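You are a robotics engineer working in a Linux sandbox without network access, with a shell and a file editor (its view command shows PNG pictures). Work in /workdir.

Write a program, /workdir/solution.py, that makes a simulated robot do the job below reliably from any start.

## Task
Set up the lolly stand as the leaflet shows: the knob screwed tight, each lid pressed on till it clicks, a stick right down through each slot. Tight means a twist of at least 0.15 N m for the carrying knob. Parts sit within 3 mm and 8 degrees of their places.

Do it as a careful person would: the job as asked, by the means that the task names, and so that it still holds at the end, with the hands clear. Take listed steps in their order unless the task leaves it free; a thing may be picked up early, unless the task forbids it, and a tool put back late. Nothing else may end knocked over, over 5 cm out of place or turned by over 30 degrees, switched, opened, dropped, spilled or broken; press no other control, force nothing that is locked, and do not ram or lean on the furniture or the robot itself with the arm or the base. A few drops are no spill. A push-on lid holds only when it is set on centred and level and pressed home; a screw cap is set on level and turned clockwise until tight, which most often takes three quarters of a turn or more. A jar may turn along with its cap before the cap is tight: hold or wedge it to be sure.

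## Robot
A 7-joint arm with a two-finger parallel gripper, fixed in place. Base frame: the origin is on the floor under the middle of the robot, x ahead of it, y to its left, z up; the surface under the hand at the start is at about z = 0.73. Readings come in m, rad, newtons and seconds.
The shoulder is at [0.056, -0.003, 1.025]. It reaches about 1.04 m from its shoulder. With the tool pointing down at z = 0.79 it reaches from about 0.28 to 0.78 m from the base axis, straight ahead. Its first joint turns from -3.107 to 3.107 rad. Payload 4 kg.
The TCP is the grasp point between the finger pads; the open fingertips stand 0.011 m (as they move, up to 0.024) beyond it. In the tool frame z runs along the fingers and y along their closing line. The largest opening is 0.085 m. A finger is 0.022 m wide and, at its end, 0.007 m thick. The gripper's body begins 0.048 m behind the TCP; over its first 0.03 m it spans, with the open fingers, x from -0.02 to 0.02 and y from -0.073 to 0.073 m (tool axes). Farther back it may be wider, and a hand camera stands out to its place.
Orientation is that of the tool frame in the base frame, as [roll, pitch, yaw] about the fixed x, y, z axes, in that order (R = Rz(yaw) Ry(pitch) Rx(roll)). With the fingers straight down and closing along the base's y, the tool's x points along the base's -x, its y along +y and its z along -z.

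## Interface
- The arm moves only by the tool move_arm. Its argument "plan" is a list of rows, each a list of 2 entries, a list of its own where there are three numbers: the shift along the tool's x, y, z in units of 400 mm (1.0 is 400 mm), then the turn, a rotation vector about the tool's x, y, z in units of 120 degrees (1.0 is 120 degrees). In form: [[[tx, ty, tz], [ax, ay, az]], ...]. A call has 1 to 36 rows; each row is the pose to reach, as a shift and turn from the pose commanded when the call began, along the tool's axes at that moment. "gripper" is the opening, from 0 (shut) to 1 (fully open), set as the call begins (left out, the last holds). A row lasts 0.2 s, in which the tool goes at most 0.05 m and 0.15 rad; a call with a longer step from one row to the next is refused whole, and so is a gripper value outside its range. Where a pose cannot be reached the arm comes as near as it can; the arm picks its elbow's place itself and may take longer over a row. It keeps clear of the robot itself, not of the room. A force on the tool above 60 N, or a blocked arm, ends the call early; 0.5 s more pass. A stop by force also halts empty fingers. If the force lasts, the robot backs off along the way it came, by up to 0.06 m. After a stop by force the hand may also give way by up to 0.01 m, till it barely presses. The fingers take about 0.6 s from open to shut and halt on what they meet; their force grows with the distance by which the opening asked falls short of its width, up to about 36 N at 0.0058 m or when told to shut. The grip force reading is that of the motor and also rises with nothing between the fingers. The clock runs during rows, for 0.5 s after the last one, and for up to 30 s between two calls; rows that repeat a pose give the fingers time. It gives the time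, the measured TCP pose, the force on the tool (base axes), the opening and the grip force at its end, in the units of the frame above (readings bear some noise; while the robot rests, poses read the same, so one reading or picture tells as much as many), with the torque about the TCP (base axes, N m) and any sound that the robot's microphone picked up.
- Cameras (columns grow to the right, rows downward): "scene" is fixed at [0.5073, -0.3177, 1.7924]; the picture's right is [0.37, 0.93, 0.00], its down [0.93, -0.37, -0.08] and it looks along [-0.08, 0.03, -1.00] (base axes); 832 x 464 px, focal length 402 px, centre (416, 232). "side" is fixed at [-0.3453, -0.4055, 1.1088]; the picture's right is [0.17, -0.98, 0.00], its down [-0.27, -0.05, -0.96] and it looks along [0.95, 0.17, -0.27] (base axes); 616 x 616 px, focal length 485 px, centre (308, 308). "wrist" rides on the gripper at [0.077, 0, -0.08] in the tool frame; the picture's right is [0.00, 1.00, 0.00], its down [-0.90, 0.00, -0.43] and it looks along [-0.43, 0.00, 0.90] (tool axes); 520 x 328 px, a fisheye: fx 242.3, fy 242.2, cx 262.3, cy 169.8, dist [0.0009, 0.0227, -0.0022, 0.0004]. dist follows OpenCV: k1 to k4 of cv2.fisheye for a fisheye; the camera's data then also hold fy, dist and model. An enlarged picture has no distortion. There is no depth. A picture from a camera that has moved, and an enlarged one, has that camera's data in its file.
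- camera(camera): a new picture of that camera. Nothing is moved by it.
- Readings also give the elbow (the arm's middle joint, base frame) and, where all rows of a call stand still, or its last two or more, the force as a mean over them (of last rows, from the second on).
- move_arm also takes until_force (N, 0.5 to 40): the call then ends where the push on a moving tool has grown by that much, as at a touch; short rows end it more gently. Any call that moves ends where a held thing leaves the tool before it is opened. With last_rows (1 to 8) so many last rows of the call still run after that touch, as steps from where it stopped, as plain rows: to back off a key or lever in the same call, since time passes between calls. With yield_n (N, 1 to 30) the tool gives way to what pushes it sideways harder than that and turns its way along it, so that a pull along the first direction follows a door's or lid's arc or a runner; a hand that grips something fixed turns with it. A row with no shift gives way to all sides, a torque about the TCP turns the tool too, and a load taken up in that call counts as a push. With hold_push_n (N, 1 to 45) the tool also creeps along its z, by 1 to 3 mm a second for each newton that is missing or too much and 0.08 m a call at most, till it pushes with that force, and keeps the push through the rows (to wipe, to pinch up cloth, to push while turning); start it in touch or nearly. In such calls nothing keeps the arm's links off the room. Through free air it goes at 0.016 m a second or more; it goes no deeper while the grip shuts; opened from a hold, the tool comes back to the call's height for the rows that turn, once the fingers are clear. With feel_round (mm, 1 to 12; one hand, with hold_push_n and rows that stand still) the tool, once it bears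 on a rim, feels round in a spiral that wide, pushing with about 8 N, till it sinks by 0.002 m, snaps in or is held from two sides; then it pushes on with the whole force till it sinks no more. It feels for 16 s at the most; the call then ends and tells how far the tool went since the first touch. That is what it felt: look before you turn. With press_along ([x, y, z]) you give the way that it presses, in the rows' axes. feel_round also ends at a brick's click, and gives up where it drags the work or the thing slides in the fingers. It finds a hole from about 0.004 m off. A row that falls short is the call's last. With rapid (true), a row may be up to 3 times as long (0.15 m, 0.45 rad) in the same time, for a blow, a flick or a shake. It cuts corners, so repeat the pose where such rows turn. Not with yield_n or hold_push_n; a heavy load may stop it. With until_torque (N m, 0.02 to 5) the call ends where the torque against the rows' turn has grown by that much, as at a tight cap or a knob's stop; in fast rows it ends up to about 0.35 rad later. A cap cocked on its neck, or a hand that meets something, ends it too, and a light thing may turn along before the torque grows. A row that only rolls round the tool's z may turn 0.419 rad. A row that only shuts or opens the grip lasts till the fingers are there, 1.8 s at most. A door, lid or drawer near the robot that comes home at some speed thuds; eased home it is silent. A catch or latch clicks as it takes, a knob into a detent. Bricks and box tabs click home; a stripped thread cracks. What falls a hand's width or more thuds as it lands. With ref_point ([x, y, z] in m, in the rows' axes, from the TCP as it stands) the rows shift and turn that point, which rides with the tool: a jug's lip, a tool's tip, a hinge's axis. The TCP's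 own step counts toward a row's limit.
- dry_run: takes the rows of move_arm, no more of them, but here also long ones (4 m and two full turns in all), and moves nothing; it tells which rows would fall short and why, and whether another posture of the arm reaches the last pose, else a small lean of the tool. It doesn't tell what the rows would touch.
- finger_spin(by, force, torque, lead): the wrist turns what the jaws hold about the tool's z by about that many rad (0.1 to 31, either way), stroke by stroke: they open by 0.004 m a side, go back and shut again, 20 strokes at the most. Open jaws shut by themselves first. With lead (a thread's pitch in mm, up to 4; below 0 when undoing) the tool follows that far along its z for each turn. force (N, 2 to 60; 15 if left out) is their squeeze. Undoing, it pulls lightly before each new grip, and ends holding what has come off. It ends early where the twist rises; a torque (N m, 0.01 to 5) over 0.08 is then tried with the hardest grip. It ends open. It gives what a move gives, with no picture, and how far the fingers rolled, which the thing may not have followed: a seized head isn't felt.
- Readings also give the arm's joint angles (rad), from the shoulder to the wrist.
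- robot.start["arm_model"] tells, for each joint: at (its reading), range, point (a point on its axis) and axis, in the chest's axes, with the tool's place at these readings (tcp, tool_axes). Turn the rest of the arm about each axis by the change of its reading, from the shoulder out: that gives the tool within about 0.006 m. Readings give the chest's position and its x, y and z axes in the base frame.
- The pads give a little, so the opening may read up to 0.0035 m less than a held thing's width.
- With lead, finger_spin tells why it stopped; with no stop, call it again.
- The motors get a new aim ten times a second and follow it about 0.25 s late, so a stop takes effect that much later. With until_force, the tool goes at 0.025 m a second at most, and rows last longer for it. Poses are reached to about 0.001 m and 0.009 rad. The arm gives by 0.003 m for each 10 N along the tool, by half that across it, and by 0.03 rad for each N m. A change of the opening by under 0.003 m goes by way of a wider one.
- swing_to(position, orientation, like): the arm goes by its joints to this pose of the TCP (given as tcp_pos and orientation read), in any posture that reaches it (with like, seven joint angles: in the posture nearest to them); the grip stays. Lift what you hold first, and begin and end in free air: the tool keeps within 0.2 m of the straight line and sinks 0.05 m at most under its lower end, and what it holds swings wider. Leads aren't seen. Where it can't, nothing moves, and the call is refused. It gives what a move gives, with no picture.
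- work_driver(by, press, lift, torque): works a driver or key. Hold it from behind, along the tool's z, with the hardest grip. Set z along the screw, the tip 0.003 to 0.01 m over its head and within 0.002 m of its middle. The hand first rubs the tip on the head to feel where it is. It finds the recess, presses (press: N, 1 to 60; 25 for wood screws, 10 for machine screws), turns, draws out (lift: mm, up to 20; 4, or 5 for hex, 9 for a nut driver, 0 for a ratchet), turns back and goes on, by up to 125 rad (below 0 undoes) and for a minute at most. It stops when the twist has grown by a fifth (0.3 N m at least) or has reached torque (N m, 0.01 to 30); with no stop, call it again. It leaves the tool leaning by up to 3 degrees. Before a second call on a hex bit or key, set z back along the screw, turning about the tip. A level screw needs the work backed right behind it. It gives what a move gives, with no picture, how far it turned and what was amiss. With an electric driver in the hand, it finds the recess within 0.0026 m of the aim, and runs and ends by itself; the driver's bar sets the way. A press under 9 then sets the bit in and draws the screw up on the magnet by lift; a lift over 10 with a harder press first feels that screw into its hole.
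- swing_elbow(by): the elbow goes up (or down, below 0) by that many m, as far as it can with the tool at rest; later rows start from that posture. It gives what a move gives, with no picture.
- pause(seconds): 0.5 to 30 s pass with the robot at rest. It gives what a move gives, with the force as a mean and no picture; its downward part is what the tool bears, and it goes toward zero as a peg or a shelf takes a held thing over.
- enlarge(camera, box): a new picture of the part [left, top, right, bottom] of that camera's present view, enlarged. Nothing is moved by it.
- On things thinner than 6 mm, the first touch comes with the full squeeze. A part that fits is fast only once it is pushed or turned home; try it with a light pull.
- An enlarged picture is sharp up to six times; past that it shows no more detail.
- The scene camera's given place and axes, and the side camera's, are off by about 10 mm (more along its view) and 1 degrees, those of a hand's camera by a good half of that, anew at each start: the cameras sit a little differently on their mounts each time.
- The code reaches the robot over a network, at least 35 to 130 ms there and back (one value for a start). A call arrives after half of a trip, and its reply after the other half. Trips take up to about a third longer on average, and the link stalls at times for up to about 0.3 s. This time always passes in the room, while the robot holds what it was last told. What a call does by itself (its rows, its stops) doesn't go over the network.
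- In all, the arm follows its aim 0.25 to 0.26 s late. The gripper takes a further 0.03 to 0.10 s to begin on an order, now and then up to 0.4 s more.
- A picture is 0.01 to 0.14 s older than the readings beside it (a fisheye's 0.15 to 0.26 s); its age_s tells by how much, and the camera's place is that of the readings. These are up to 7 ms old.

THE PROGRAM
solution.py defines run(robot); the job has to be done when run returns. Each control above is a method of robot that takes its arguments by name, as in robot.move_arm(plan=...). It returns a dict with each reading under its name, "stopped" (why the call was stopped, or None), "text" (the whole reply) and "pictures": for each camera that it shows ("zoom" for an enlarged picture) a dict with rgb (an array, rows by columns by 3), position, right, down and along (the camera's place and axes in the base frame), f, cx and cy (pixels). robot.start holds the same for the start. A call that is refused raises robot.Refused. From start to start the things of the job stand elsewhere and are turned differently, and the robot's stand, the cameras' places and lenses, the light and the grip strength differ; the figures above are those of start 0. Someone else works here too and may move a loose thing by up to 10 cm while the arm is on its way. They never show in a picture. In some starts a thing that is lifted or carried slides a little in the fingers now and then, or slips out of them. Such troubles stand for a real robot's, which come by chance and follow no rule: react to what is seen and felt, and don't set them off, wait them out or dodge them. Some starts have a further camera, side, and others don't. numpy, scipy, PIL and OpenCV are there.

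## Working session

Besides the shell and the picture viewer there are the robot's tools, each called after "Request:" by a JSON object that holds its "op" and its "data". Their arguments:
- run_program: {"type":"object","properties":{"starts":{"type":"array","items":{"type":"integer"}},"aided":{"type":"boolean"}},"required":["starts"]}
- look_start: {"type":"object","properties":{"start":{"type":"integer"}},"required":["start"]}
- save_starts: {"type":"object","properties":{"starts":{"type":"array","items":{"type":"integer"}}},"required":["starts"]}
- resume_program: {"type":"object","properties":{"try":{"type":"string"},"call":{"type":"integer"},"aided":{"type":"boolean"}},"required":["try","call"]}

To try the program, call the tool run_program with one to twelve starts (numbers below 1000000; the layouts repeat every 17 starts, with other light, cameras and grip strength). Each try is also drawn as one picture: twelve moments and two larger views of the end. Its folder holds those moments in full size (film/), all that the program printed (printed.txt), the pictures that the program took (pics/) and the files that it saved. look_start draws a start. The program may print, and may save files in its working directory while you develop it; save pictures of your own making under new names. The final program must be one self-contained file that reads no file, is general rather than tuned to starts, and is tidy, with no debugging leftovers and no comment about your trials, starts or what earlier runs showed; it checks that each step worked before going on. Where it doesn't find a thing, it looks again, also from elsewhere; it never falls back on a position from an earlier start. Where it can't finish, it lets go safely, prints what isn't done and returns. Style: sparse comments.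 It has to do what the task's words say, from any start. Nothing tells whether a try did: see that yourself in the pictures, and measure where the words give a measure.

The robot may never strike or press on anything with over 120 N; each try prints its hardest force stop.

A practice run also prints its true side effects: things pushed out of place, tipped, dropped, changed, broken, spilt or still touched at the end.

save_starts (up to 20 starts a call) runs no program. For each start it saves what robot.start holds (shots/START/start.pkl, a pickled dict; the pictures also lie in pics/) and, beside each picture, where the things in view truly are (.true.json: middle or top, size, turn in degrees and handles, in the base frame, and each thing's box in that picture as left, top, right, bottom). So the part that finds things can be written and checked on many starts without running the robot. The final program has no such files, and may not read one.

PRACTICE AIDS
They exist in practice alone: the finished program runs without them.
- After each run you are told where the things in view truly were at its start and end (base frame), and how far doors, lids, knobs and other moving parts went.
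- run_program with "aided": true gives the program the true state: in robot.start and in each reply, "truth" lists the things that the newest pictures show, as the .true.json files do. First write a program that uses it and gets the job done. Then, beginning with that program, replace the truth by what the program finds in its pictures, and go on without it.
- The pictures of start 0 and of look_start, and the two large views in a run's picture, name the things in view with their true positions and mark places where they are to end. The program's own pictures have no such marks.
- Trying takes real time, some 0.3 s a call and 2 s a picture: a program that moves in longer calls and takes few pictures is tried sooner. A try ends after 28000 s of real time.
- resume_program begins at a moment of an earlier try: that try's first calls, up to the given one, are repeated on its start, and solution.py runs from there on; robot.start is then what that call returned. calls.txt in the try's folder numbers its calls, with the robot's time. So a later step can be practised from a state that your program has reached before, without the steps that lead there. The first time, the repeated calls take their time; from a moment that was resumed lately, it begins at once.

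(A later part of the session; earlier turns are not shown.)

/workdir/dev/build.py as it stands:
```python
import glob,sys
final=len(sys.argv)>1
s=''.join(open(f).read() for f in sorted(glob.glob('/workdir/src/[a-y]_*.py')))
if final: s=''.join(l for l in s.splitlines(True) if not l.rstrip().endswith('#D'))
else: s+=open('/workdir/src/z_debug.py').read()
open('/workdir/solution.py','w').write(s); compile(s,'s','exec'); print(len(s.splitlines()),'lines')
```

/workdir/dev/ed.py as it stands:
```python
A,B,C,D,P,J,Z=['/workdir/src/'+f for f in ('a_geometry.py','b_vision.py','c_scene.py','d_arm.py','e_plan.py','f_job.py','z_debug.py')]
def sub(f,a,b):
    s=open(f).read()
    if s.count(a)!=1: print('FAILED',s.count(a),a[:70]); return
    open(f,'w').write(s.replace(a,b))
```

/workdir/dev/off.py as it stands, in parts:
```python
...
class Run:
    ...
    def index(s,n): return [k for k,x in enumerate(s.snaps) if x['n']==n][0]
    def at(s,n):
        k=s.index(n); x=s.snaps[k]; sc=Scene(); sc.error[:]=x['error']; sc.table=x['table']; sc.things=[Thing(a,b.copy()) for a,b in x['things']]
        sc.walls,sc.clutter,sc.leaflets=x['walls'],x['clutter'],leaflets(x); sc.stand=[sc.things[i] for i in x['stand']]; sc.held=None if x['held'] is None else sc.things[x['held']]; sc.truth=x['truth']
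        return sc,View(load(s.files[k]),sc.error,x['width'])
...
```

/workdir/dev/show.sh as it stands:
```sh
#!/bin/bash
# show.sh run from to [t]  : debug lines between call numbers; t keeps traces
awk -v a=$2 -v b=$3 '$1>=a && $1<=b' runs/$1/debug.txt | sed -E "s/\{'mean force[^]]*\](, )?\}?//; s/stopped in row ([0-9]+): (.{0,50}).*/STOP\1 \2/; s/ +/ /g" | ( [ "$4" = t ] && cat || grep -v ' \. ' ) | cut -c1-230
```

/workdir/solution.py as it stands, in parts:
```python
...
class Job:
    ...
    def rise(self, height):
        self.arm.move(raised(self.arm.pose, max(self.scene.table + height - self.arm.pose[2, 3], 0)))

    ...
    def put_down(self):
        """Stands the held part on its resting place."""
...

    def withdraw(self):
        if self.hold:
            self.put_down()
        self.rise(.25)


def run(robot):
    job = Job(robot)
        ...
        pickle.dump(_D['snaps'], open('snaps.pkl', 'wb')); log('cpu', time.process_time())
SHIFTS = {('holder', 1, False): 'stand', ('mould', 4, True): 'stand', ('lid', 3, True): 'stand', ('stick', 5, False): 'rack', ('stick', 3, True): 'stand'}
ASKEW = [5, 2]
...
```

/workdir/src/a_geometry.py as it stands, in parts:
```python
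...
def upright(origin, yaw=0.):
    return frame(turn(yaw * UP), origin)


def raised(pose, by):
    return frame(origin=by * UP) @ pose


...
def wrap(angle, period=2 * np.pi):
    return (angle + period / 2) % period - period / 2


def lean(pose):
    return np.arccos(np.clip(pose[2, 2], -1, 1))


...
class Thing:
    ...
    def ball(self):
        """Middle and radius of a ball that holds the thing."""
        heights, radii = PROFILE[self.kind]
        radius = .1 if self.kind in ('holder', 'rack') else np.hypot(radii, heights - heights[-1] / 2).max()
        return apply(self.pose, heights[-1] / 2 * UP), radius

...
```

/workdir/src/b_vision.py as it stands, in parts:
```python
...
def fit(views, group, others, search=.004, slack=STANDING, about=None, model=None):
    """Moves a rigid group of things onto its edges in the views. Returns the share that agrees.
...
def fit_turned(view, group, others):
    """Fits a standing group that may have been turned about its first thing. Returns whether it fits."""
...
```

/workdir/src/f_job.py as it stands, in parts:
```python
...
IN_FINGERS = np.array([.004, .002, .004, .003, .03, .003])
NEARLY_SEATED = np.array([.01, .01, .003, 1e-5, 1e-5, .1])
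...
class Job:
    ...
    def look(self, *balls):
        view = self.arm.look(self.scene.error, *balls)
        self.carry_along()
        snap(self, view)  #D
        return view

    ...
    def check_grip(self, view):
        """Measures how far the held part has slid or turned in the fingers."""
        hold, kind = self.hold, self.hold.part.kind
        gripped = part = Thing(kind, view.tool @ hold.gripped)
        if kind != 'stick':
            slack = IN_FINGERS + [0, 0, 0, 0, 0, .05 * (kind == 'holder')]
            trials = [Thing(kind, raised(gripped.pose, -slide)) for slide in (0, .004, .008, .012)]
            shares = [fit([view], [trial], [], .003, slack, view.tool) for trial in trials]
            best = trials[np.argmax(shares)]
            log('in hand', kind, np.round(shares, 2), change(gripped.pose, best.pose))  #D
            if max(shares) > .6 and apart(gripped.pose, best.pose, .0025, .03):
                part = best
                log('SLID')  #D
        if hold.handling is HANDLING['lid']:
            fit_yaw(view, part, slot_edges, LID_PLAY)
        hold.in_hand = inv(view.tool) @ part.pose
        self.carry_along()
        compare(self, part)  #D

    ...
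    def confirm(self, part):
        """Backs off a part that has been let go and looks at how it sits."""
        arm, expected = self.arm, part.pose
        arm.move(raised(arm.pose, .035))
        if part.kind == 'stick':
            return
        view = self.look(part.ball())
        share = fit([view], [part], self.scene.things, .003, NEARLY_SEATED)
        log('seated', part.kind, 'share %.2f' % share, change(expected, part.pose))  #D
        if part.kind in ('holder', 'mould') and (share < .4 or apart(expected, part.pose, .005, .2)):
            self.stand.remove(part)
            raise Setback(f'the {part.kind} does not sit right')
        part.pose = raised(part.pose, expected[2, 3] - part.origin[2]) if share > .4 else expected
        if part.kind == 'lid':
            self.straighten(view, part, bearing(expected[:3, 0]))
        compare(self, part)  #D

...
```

```bash
cd /workdir; dev/show.sh 022_start48 19 101 | grep -v 'vs truth \(mould\|stick\|lid\|knob\|rack\)' | cut -c1-170 | head -70
```

```text
 19 39.9 lid [0.4632 0.4023 0.7415] [0.8 0.52]
 19 39.9 lid [0.5578 0.2906 0.7415] [0.78 0.55]
 19 39.9 lid [0.5581 0.4174 0.7415] [0.85 0.59]
 19 39.9 lid [0.4576 0.2401 0.7415] [0.76 0.62]
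 19 39.9 lid [0.3743 0.2295 0.7415] [0.8 0.58]
 19 39.9 lid [0.2989 0.337 0.7415] [0.79 0.46]
 19 39.9 knob [0.4553 0.113 0.7595] [0.76]
 19 39.9 mould [ 0.6665 -0.0632 0.768 ] [0.69]
 19 39.9 mould [0.3839 0.0418 0.768 ] [0.68]
 19 39.9 mould [ 0.5143 -0.1368 0.768 ] [0.7]
 19 39.9 mould [ 0.3551 -0.0968 0.768 ] [0.66]
 19 39.9 mould [0.4921 0.0325 0.768 ] [0.7]
 19 39.9 mould [ 0.6396 -0.2479 0.768 ] [0.66]
 19 39.9 base score 0.5841 0.5049
 19 39.9 rack score 0.9071 0.5385
 19 39.9 missing []
 19 39.9 vs truth holder [0.5 0.2 0.5] yaw 0.0 tilt 0.0 0
 19 39.9 vs truth base [0.5 0.2 0.3] yaw 11.0 tilt 0.0 0
 21 51.5 stand shares [0.35 0.88]
 22 51.5 vs truth base [0.6 0.7 0.3] yaw -0.8 tilt 0.0 0
 22 51.5 TEST SHIFT base [0.0564 0.0127 0. ] 0.0144
 22 51.5 grip holder [0.7255 0.3502 0.7305] tilt 0.25 heading 0.524 cost 0.7164
 24 55.9 located holder share 0.97 shift [-0.1 0.6 -0. ] turn [-0. -0. -0.]
 24 55.9 vs truth holder [0.4 0.8 0.5] yaw 0.0 tilt 0.0 0
 27 58.9 located holder share 0.89 shift [ 0.1 -0.1 -0. ] turn [-0. 0. -0.]
 27 58.9 vs truth holder [0.4 0.7 0.5] yaw -0.0 tilt 0.0 0
 28 60.9 gripped 0.034
 28 60.9 seat costs [0.3707]
 32 66.4 in hand holder [0.86 0.86 0.87 0.24] shift [-0. 0. -0.7] turn [-0.1 0.1 0.1]
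 32 66.4 vs truth holder [ 0.6 -0.1 1. ] yaw -0.1 tilt 0.3 0
 32 66.4 stand share 0.18 shift [-3.8 3.8 -0. ] turn [-0. 0. 0.]
 34 69.7 in hand holder [0.89 0.89 0.9 0.24] shift [-0. 0. -0.6] turn [-0. 0.2 0. ]
 34 69.7 vs truth holder [0.5 0.7 0.7] yaw -0.0 tilt 0.1 0
 39 79.7 stand shares [0.35 0.08 0.09 0.05 0.1 0.08 0.09 0.11 0.1 0.06 0.07 0.07 0.06 0.08 0.05 0.07]
 48 92.8 followed base 0.5696 shift [-52.5 -15. 0. ] turn [ 0. -0. 25.]
 50 95.2 stand shares [0.35 0.83]
 51 95.2 vs truth base [0.7 0.6 0.3] yaw 0.1 tilt 0.0 0
 51 95.2 SETBACK the stand is not where it was
 52 97.1 grip holder [0.7254 0.3507 0.7305] tilt 0.25 heading 0.3926 cost 0.717
 54 101.1 located holder share 0.84 shift [ 0.1 1.2 -0. ] turn [-0. -0. 0.]
 54 101.1 vs truth holder [0.6 0.9 0.5] yaw 0.0 tilt 0.0 0
 57 104.1 located holder share 0.90 shift [-0.1 -0.1 -0. ] turn [-0. 0. -0.]
 57 104.1 vs truth holder [0.5 0.8 0.5] yaw -0.0 tilt 0.0 0
 58 106.0 gripped 0.0337
 58 106.0 seat costs [0.3838]
 61 110.2 in hand holder [0.26 0.29 0.29 0.27] shift [ 1. 0.2 -7. ] turn [ 0. -0.4 -0.1]
 61 110.2 vs truth holder [1.2 1.1 9.8] yaw -5.2 tilt 0.1 1
 61 110.2 stand share 0.65 shift [-0.3 0.4 -0. ] turn [-0. 0. 0.]
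 61 110.2 vs truth base [0.4 1.1 0.3] yaw 0.1 tilt 0.0 0
 66 118.6 touch True [ 0.2384 -0.428 9.2717]
 69 121.5 seated holder share 0.25 shift [ 0.7 -0.3 -0.2] turn [-0. -0. -1.]
 69 121.5 SETBACK the holder does not sit right
 70 123.1 grip holder [0.6571 0.1078 0.7868] tilt 0 heading 0.0542 cost 0.2679
 72 126.2 located holder share 0.28 shift [-2.2 -7.2 -0. ] turn [-0. -0. 0.1]
 72 126.2 vs truth holder [-1.2 -6.3 -0.2] yaw -6.8 tilt 0.0 0
 72 126.2 SETBACK the holder is not where it was
 80 136.9 holder score 0.2082
 82 139.5 holder score 0.1974
 84 141.8 holder score 0.2091
 86 145.3 holder score 0.1804
 88 148.6 holder score 0.196
 90 152.4 holder score 0.2188
 92 155.9 holder score 0.2378
 94 158.8 holder score 0.1855
 96 162.0 holder score 0.199
 98 165.3 holder score 0.186
100 168.0 holder score 0.2227
101 169.2 cpu 23.1164
```

```bash
cd /workdir && grep -E 'TEST|SETBACK|followed|askew|stand shares' runs/022_start54/debug.txt | cut -c1-150 | head -70; for r in 50 52; do echo == $r;  grep -E 'TEST|SETBACK|followed|askew (after|-?1?[0-9][0-9]\.)' runs/022_start$r/debug.txt | cut -c1-120; done
```

```text
 22   50.3 stand shares [0.35 0.76]
 23   50.3 TEST SHIFT base [ 0.0194 -0.051   0.    ] 0.0176
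 40   78.8 stand shares [0.35 0.08 0.07 0.08 0.04 0.09 0.07 0.05 0.06 0.1  0.06 0.05 0.07 0.06 0.09 0.08]
 49   91.0 followed base 0.619 shift [-15.   52.5   0. ] turn [ 0.  -0.  34.8]
 51   93.5 stand shares [0.35 0.83]
 52   93.5 SETBACK the stand is not where it was
 75  127.3 stand shares [0.35 0.82]
112  367.0 stand shares [0.35 0.76]
152  439.0 TEST SHIFT base [0.02   0.0464 0.    ] 0.0281
162  456.1 stand shares [0.35 0.11 0.08 0.08 0.09 0.1  0.07 0.1  0.09 0.09 0.08 0.08 0.11 0.08 0.1  0.11]
171  479.4 followed base 0.3194 shift [-12.5 -45.    0. ] turn [-0.   0.  21.6]
173  481.4 stand shares [0.35 0.33 0.22 0.82]
173  481.4 SETBACK the stand is not where it was
259  628.5 askew 1.6398
271  654.6 TEST ASKEW
274  661.0 TEST ASKEW
277  667.9 SETBACK the lid cannot be set in as it is held
291  697.6 TEST ASKEW
294  701.6 TEST ASKEW
302  712.9 askew 13.6802
308  720.9 askew after -0.8166
327  759.5 askew -0.6156
335  775.5 TEST SHIFT base [-0.0526 -0.0345  0.    ] 0.0658
345  795.1 stand shares [0.35 0.07 0.04 0.08 0.06 0.05 0.07 0.07 0.06 0.08 0.08 0.08 0.07 0.06 0.06 0.07]
354  834.6 followed base 0.2519 shift [60. 30. -0.] turn [ 0.   0.  17.2]
356  836.9 stand shares [0.35 0.21 0.21 0.22 0.13 0.48 0.11 0.57 0.12 0.2  0.12 0.17 0.08 0.08 0.11 0.1 ]
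356  836.9 SETBACK the stand is not where it was
374  892.8 askew 0.7006
386  915.9 TEST ASKEW
388  921.5 TEST ASKEW
391  928.0 SETBACK the lid cannot be set in as it is held
404  953.0 TEST ASKEW
406  958.0 TEST ASKEW
409  964.8 SETBACK the lid cannot be set in as it is held
421  982.8 TEST ASKEW
424  988.8 TEST ASKEW
427  995.5 SETBACK the lid cannot be set in as it is held
439 1013.8 TEST ASKEW
442 1019.8 TEST ASKEW
445 1026.8 SETBACK the lid cannot be set in as it is held
457 1044.2 TEST ASKEW
460 1050.1 TEST ASKEW
463 1057.0 SETBACK the lid cannot be set in as it is held
476 1081.5 TEST ASKEW
479 1090.4 TEST ASKEW
482 1097.4 SETBACK the lid cannot be set in as it is held
494 1120.1 TEST ASKEW
497 1126.0 TEST ASKEW
500 1133.0 SETBACK the lid cannot be set in as it is held
512 1153.8 TEST ASKEW
515 1163.0 TEST ASKEW
518 1169.8 SETBACK the lid cannot be set in as it is held
530 1193.5 TEST ASKEW
533 1202.3 TEST ASKEW
536 1209.1 SETBACK the lid cannot be set in as it is held
548 1228.2 TEST ASKEW
551 1234.2 TEST ASKEW
554 1240.9 SETBACK the lid cannot be set in as it is held
566 1263.5 TEST ASKEW
569 1271.6 TEST ASKEW
572 1278.4 SETBACK the lid cannot be set in as it is held
584 1299.5 TEST ASKEW
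587 1305.5 TEST ASKEW
590 1312.2 SETBACK the lid cannot be set in as it is held
602 1330.1 TEST ASKEW
605 1337.5 TEST ASKEW
608 1344.4 SETBACK the lid cannot be set in as it is held
620 1361.8 TEST ASKEW
623 1368.2 TEST ASKEW
626 1375.0 SETBACK the lid cannot be set in as it is held
== 50
 24   61.7 TEST SHIFT base [-0.0315  0.048   0.    ] 0.0154
 49  101.6 followed base 0.5559 shift [ 32.5 -52.5   0. ] turn [  0.   -0.  -12.1]
 52  103.5 SETBACK the stand is not where it was
150  445.3 TEST SHIFT base [-0.0482  0.0809  0.    ] 0.0223
170  490.0 followed base 0.3067 shift [ 52.5 -85.   -0. ] turn [ 0.  -0.  -1.4]
172  491.9 SETBACK the stand is not where it was
269  668.1 TEST ASKEW
271  671.3 TEST ASKEW
279  683.1 askew 12.2279
285  691.5 askew after -0.1434
312  743.8 TEST SHIFT base [-0.03    0.0417  0.    ] 0.061
331  811.0 followed base 0.2713 shift [ 30.  -42.5  -0. ] turn [ 0.  -0.   5.4]
333  813.0 SETBACK the stand is not where it was
362  892.0 TEST ASKEW
364  897.5 TEST ASKEW
367  904.5 SETBACK the lid cannot be set in as it is held
379  922.9 TEST ASKEW
381  928.2 TEST ASKEW
384  935.3 SETBACK the lid cannot be set in as it is held
397  958.1 TEST ASKEW
399  963.3 TEST ASKEW
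402  970.1 SETBACK the lid cannot be set in as it is held
414  988.2 TEST ASKEW
416  992.9 TEST ASKEW
419  999.9 SETBACK the lid cannot be set in as it is held
431 1017.6 TEST ASKEW
433 1022.1 TEST ASKEW
436 1029.1 SETBACK the lid cannot be set in as it is held
448 1046.3 TEST ASKEW
450 1050.2 TEST ASKEW
453 1057.1 SETBACK the lid cannot be set in as it is held
465 1074.0 TEST ASKEW
467 1077.9 TEST ASKEW
470 1084.8 SETBACK the lid cannot be set in as it is held
482 1101.8 TEST ASKEW
484 1105.9 TEST ASKEW
487 1112.9 SETBACK the lid cannot be set in as it is held
499 1129.5 TEST ASKEW
502 1135.2 TEST ASKEW
505 1142.3 SETBACK the lid cannot be set in as it is held
517 1159.2 TEST ASKEW
519 1163.2 TEST ASKEW
522 1170.2 SETBACK the lid cannot be set in as it is held
534 1186.7 TEST ASKEW
536 1191.1 TEST ASKEW
539 1198.1 SETBACK the lid cannot be set in as it is held
551 1215.6 TEST ASKEW
553 1220.3 TEST ASKEW
556 1227.3 SETBACK the lid cannot be set in as it is held
568 1244.4 TEST ASKEW
570 1249.5 TEST ASKEW
573 1256.2 SETBACK the lid cannot be set in as it is held
586 1283.0 TEST ASKEW
588 1288.8 TEST ASKEW
591 1296.3 SETBACK the lid cannot be set in as it is held
603 1315.3 TEST ASKEW
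606 1319.9 TEST ASKEW
612 1329.5 askew 12.7848
618 1337.8 askew after -0.2019
651 1395.8 TEST SHIFT rack [-0.0872 -0.0347  0.    ] 0.037
662 1411.5 followed rack 0.9542 shift [86. 38.  0.] turn [ 0.  -0.  15.7]
662 1411.5 SETBACK the rack is not where it was
698 1475.2 TEST SHIFT base [-0.0124  0.0662  0.    ] 0.0516
717 1534.3 followed base 0.2622 shift [ 17.5 -70.   -0. ] turn [ 0.  -0.  13.7]
719 1536.2 SETBACK the stand is not where it was
== 52
 22   51.0 TEST SHIFT base [0.0196 0.0722 0.    ] 0.0127
 47   90.3 followed base 0.5515 shift [-15.  -67.5   0. ] turn [ 0.  -0.  27.6]
 50   92.3 SETBACK the stand is not where it was
145  434.9 TEST SHIFT base [0.0123 0.0832 0.    ] 0.0215
164  479.0 followed base 0.3415 shift [-17.5 -87.5  -0. ] turn [ 0.   0.  42.9]
166  481.0 SETBACK the stand is not where it was
262  662.3 TEST ASKEW
264  665.2 TEST ASKEW
270  674.4 askew 12.5436
276  682.5 askew after 0.3688
302  732.7 TEST SHIFT base [-0.0045  0.0864  0.    ] 0.0155
321  793.7 followed base 0.2844 shift [ 10.  -87.5  -0. ] turn [ 0.  -0.  40.4]
323  795.7 SETBACK the stand is not where it was
350  856.8 TEST ASKEW
353  862.9 TEST ASKEW
356  869.8 SETBACK the lid cannot be set in as it is held
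368  889.8 TEST ASKEW
371  895.9 TEST ASKEW
374  902.8 SETBACK the lid cannot be set in as it is held
386  921.2 TEST ASKEW
389  927.3 TEST ASKEW
392  934.2 SETBACK the lid cannot be set in as it is held
404  952.7 TEST ASKEW
407  958.9 TEST ASKEW
410  965.9 SETBACK the lid cannot be set in as it is held
422  984.8 TEST ASKEW
425  991.0 TEST ASKEW
428  998.0 SETBACK the lid cannot be set in as it is held
440 1016.0 TEST ASKEW
443 1022.2 TEST ASKEW
446 1029.3 SETBACK the lid cannot be set in as it is held
458 1048.6 TEST ASKEW
461 1053.3 TEST ASKEW
469 1065.5 askew 12.6705
475 1074.1 askew after 0.5649
507 1135.2 TEST SHIFT rack [-0.0176 -0.0718  0.    ] 0.0437
518 1151.9 followed rack 0.9489 shift [10. 70.  0.] turn [-0.   0.  -0.5]
518 1151.9 SETBACK the rack is not where it was
555 1216.4 TEST SHIFT base [-0.0461 -0.0429  0.    ] 0.0707
574 1276.5 followed base 0.2363 shift [45. 45.  0.] turn [-0.  -0.  36.1]
576 1279.0 SETBACK the stand is not where it was
```

```bash
cd /workdir && python - <<'E'
exec(open('dev/ed.py').read())
sub(J,'''            slack = IN_FINGERS + [0, 0, 0, 0, 0, .05 * (kind == 'holder')]
            trials = [Thing(kind, raised(gripped.pose, -slide)) for slide in (0, .004, .008, .012)]
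''','''            spins = (0, .07, -.07, .14, -.14, .21, -.21) if kind == 'holder' else (0,)
            slack = IN_FINGERS + [0, 0, 0, 0, 0, max(spins) / 4]
            trials = [Thing(kind, raised(gripped.pose, -slide) @ upright((0, 0, 0), spin))
                      for spin, slide in product(spins, (0, .004, .008, .012))]
''')
sub(J,'''        view = self.look(part.ball())
        share = fit([view], [part], self.scene.things, .003, NEARLY_SEATED)
''','''        view = self.look(part.ball())
        if part.kind == 'holder':
            fit_turned(view, [part], self.scene.things)
        share = fit([view], [part], self.scene.things, .003, NEARLY_SEATED)
''')
E
cat > dev/t_hold.py <<'E'
exec(open('/workdir/dev/off.py').read())
def vs(t,truth):
    x=[x for x in truth if 'holder' in x['name']][0]
    return np.round((t.ball()[0]-x['centre'])*1e3,1), round(wrap(np.degrees(t.yaw)-x['yaw'],60),1), round(np.degrees(lean(t.pose)),1), x['tilt']
for d in sorted(glob.glob('/workdir/runs/02[12]*'))+sorted(glob.glob('/workdir/runs/015*')):
    R=Run(d.split('/')[-1])
    for l in open(d+'/debug.txt'):
        if 'in hand holder' in l:
            n=int(l.split()[0]); sc,v=R.at(n); g=sc.held.pose; t0=time.time()
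            spins=(0,.07,-.07,.14,-.14,.21,-.21); slack=IN_FINGERS+[0,0,0,0,0,max(spins)/4]
            trials=[Thing('holder',raised(g,-s)@upright((0,0,0),y)) for y,s in product(spins,(0,.004,.008,.012))]
            sh=[fit([v],[t],[],.003,slack,v.tool) for t in trials]; k=np.argmax(sh)
            print(d[-11:],n,k,round(sh[k],2),vs(trials[k],sc.truth),'believed',vs(sc.held,sc.truth)[:2],round(time.time()-t0,1))
R=Run('022_start48'); sc,v=R.at(69); h=sc.stand[-1]; print(fit_turned(v,[h],sc.things),vs(h,sc.truth))
E
python dev/t_hold.py
```

```text
021_start48 31 2 0.89 (array([0.2, 0.4, 0.6]), np.float64(-0.0), np.float64(0.3), 0) believed (array([0.3, 0.4, 1.9]), np.float64(-0.3)) 2.0
021_start48 33 0 0.9 (array([0.7, 0.4, 0.5]), np.float64(0.1), np.float64(0.5), 1) believed (array([0.8, 0.4, 1.7]), np.float64(-0.2)) 3.3
021_start48 58 0 0.85 (array([0.7, 0.6, 0.3]), np.float64(-0.1), np.float64(0.3), 0) believed (array([0.7, 0.7, 0.9]), np.float64(-0.2)) 1.9
021_start50 33 0 0.87 (array([ 0.2, -0.3, -0.2]), np.float64(0.0), np.float64(0.4), 0) believed (array([ 0.2, -0.1,  0.3]), np.float64(-0.0)) 2.1
021_start50 35 1 0.87 (array([ 0. , -1.2, -0.5]), np.float64(-0.2), np.float64(0.1), 0) believed (array([-0. , -1.1, -0. ]), np.float64(-0.3)) 2.7
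021_start50 61 2 0.9 (array([ 0.3, -0.5, -0. ]), np.float64(-0.0), np.float64(0.4), 0) believed (array([ 0.3, -0.2,  0.3]), np.float64(-0.1)) 3.5
021_start52 31 1 0.91 (array([0.3, 0.6, 1.3]), np.float64(0.1), np.float64(0.1), 0) believed (array([0. , 0.5, 1.8]), np.float64(0.1)) 4.0
021_start52 33 0 0.88 (array([0.1, 1.3, 0.8]), np.float64(0.1), np.float64(0.4), 1) believed (array([0. , 1.1, 1.3]), np.float64(0.0)) 2.6
021_start52 58 1 0.91 (array([0.5, 1. , 1.1]), np.float64(0.2), np.float64(0.5), 0) believed (array([0.4, 0.9, 1.2]), np.float64(0.1)) 2.7
021_start54 32 2 0.91 (array([ 0.3,  0.2, -0.4]), np.float64(-0.1), np.float64(0.1), 0) believed (array([0.4, 0.1, 0.3]), np.float64(0.1)) 2.4
021_start54 34 1 0.94 (array([0.2, 0.4, 0.1]), np.float64(-0.1), np.float64(0.2), 0) believed (array([0.2, 0.2, 0.7]), np.float64(0.1)) 1.9
021_start54 59 2 0.94 (array([ 0.2,  0.1, -0.5]), np.float64(-0.2), np.float64(0.3), 0) believed (array([-0.1, -0.2,  1.1]), np.float64(-1.1)) 2.9
022_start48 32 2 0.87 (array([ 0.6, -0.1,  0.3]), np.float64(-0.0), np.float64(0.2), 0) believed (array([ 0.6, -0.1,  1. ]), np.float64(-0.1)) 3.8
022_start48 34 2 0.9 (array([0.5, 0.8, 0.1]), np.float64(0.0), np.float64(0.2), 0) believed (array([0.5, 0.7, 0.7]), np.float64(-0.0)) 2.2
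022_start48 61 13 0.89 (array([0.4, 0.8, 0.4]), np.float64(0.5), np.float64(1.4), 1) believed (array([1.2, 1.1, 9.8]), np.float64(-5.2)) 2.0
022_start50 33 1 0.85 (array([ 0.1, -0.3,  0.5]), np.float64(-0.0), np.float64(0.3), 0) believed (array([ 0. , -0.2,  0.8]), np.float64(-0.1)) 2.2
022_start50 35 2 0.86 (array([ 0.1, -0.1,  0.6]), np.float64(0.3), np.float64(0.1), 0) believed (array([ 0.1, -0.1,  1.1]), np.float64(0.3)) 2.9
022_start50 62 0 0.91 (array([ 0.7, -0.8,  0.9]), np.float64(0.4), np.float64(0.4), 0) believed (array([ 0.7, -0.8,  7.9]), np.float64(-1.0)) 3.7
022_start50 64 2 0.9 (array([ 0.4, -0.6, -0.3]), np.float64(0.6), np.float64(0.3), 0) believed (array([ 0.3, -0.5, -0.3]), np.float64(0.6)) 1.9
022_start52 31 0 0.84 (array([ 0.7,  1.2, -0.1]), np.float64(0.4), np.float64(0.3), 0) believed (array([ 0.4,  0.9, -0.4]), np.float64(0.5)) 1.9
022_start52 33 1 0.92 (array([0.2, 1.2, 0. ]), np.float64(-0.1), np.float64(0.3), 0) believed (array([ 0.3,  0.7, -0.3]), np.float64(-0.0)) 1.9
022_start52 60 1 0.89 (array([0.1, 0.6, 0. ]), np.float64(0.3), np.float64(0.3), 0) believed (array([0. , 0.2, 0.3]), np.float64(-0.1)) 2.4
022_start54 33 0 0.95 (array([ 0.6,  0.4, -1. ]), np.float64(-0.5), np.float64(0.2), 0) believed (array([0.7, 0.3, 0.4]), np.float64(-0.9)) 3.5
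022_start54 35 0 0.92 (array([ 0.6,  0.5, -0.1]), np.float64(0.3), np.float64(0.3), 0) believed (array([0.8, 0.5, 1.3]), np.float64(-0.1)) 3.8
022_start54 63 0 0.92 (array([ 0.4,  0.1, -1. ]), np.float64(0.4), np.float64(0.2), 0) believed (array([ 0.4,  0.1, -0.3]), np.float64(0.4)) 2.0
015_start46 34 0 0.88 (array([-0.4, -0.3, -0. ]), np.float64(-0.1), np.float64(0.3), 0) believed (array([-0.4,  0. ,  0.2]), np.float64(-0.2)) 3.5
015_start47 32 0 0.95 (array([-0.9, -0.3,  0.6]), np.float64(-0.2), np.float64(0.2), 0) believed (array([-1. , -0.1,  0.5]), np.float64(-0.2)) 2.9
015_start48 32 2 0.84 (array([ 0.3, -0. ,  0.8]), np.float64(0.4), np.float64(0.2), 0) believed (array([ 0.2, -0. ,  1.3]), np.float64(0.3)) 2.8
015_start49 33 0 0.93 (array([-0.6, -0.5,  0.2]), np.float64(0.3), np.float64(0.2), 0) believed (array([-0.7, -0.5,  0. ]), np.float64(0.4)) 2.2
015_start50 32 0 0.87 (array([ 0. , -0.7, -0.1]), np.float64(0.3), np.float64(0.4), 0) believed (array([-0.1, -0.7,  0.3]), np.float64(0.3)) 3.5
015_start51 32 1 0.88 (array([ 0.1, -0.5,  0.8]), np.float64(0.5), np.float64(0.3), 0) believed (array([ 0.1, -0.3,  0.3]), np.float64(0.5)) 3.7
015_start52 31 0 0.88 (array([ 0.2,  0.5, -0.1]), np.float64(0.2), np.float64(0.3), 0) believed (array([ 0. ,  0.2, -0.1]), np.float64(0.1)) 2.7
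015_start53 33 0 0.9 (array([ 0.1,  1.2, -0.2]), np.float64(0.4), np.float64(0.3), 0) believed (array([0.1, 1.1, 0.1]), np.float64(0.5)) 2.6
015_start54 32 2 0.93 (array([-0.3,  0.6,  0.1]), np.float64(-0.1), np.float64(0.1), 0) believed (array([-0.4,  0.4,  0.8]), np.float64(0.6)) 3.5
015_start55 40 0 0.91 (array([ 0.4, -0.4,  0.6]), np.float64(0.2), np.float64(0.2), 0) believed (array([ 0.5, -0.2,  1.1]), np.float64(0.3)) 2.4
015_start56 36 1 0.9 (array([ 0. , -0.7,  0.1]), np.float64(0.0), np.float64(0.1), 0) believed (array([ 0.1, -0.8,  0.3]), np.float64(-0.2)) 2.2
stand shares [0.35 0.29 0.87]
True (array([0.4, 0.6, 0. ]), np.float64(-0.4), np.float64(0.0), 0)
```

```bash
cd /workdir && python - <<'E'
exec(open('dev/ed.py').read())
s=open(Z).read()
i=s.index('SHIFTS = {')
open('dev/hooks_shift.py','w').write(s[i:])
open(Z,'w').write(s[:i])
sub(J,'''    def withdraw(self):
        if self.hold:
            self.put_down()
        self.rise(.25)
''','''    def withdraw(self):
        for _ in range(3):
            with suppress(Setback):
                if self.hold:
                    self.put_down()
        self.rise(.25)
''')
E
cat > dev/lint.py <<'E'
import ast,re,sys,collections
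s=open('/workdir/solution.py').read(); t=ast.parse(s)
loads=collections.Counter([n.id for n in ast.walk(t) if isinstance(n,ast.Name) and isinstance(n.ctx,ast.Load)]+[n.attr for n in ast.walk(t) if isinstance(n,ast.Attribute) and isinstance(n.ctx,ast.Load)])
for n in ast.walk(t):
    if isinstance(n,(ast.FunctionDef,ast.ClassDef)) and not loads[n.name] and not n.name.startswith('__') and n.name!='run': print('unused def',n.name)
    if isinstance(n,(ast.Import,ast.ImportFrom)):
        for a in n.names:
            if not loads[(a.asname or a.name)]: print('unused import',a.name)
    if isinstance(n,ast.Attribute) and isinstance(n.ctx,ast.Store) and not loads[n.attr]: print('unused attr',n.attr)
    if isinstance(n,ast.FunctionDef):
        L={m.id for m in ast.walk(n) if isinstance(m,ast.Name) and isinstance(m.ctx,ast.Load)}
        for v in {m.id for m in ast.walk(n) if isinstance(m,ast.Name) and isinstance(m.ctx,ast.Store)}|{a.arg for a in n.args.args}:
            if v not in L and v not in('_','self'): print('unused local',n.name,v)
for n in t.body:
    if isinstance(n,ast.Assign):
        for m in ast.walk(n):
            if isinstance(m,ast.Name) and isinstance(m.ctx,ast.Store) and not loads[m.id]: print('unused global',m.id)
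import builtins
defined={m.id for m in ast.walk(t) if isinstance(m,ast.Name) and isinstance(m.ctx,ast.Store)}|{n.name for n in ast.walk(t) if isinstance(n,(ast.FunctionDef,ast.ClassDef))}|{a.arg for a in ast.walk(t) if isinstance(a,ast.arg)}|{(a.asname or a.name) for a in ast.walk(t) if isinstance(a,ast.alias)}|{h.name for h in ast.walk(t) if isinstance(h,ast.ExceptHandler)}|set(dir(builtins))
print('undefined',{m.id for m in ast.walk(t) if isinstance(m,ast.Name)}-defined)
for k,l in enumerate(s.splitlines(),1):
    if len(l)>120: print(k,len(l),l.strip()[:150])
E
python dev/build.py final && python dev/lint.py
```

```text
1595 lines
undefined set()
475 123 return edges.support(np.array(list(product(steps, steps, [0]))) @ pose[:3, :3].T).max() / max(len(edges.points), 1)
511 124 padded = np.nan_to_num(image).astype(np.float32) + .01 * (np.indices(image.shape).sum(0) % 2).astype(np.float32)
521 129 grid = np.stack(np.meshgrid(np.arange(.1, .55, self.cell), np.arange(-.55, .55, .005), [0.], indexing='ij'), -1)[:, :, 0]
526 122 scores = cv2.blur(local[..., 0] - abs(local[..., 1]), (int(length / .005), 1), borderType=cv2.BORDER_CONSTANT)
564 126 return np.vstack([self.clutter, *(np.c_[apply(pose, LEAFLET), np.full(len(LEAFLET), .014)] for pose in self.leaflets),
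584 126 blur = [cv2.GaussianBlur(layer.astype(np.float32), (0, 0), 5) for layer in (np.nan_to_num(light), np.isfinite(light))]
587 126 score, pose = ground.match(relief, lambda points: shape.contains(points + .002 * UP), np.radians(np.arange(0, 60, 5)))
681 129 image = self.off_leaflet(ground, mean_of([ground.lay(view, self.unexplained(view, kind), height) for view in views], .3))
683 137 score, pose = ground.match(image ** 2, lambda points: shape.contains(points + height * UP), np.radians(np.arange(0, 180, 6)))
708 129 change = np.linalg.lstsq(np.vstack([*blocks, damping]), np.r_[np.concatenate(wanted), 0 * damping[0]], rcond=None)[0]
741 123 rows.append(np.c_[-across, -np.cross(points, across), normal[:, [2, 0, 1]], np.cross(model, normal)[:, 2]])
812 124 leg = [self.within_reach(frame(turn((first + (last - first) * share) * UP) @ leaning[0] @ turn(tip * share),
813 123 start[:3, 3] + shift * share)) for share in np.arange(1, count + 1) / count]
885 122 picture = self.robot.enlarge(camera='wrist', box=[u - half, v - half, u + half, v + half])['pictures']['zoom']
978 124 gaps = np.array([gaps.min(initial=.02), self.scene.wall_gap(points) / 2, heights[hand[:, 2] < -.035].min() / 3])
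1050 127 height = max(height, *(pose[2, 3] + scene.table + .09 - apply(pose, points)[:, 2].min() for pose in (start, goal)))
1170 125 self.stand_off(apply(upright(centre, self.outward(centre)), spread * np.array([ahead, aside * side, 0])), height)
1416 122 self.arm.run([self.hold.tool(middle @ upright(radius * np.sin(phase / 4) * level(phase), .07 * np.sin(phase / 2)))
1447 124 if arm.run([arm.pose @ upright((0, 0, 0), .015 * k) for k in range(1, 13)], hold_push_n=8, until_torque=torque):
```

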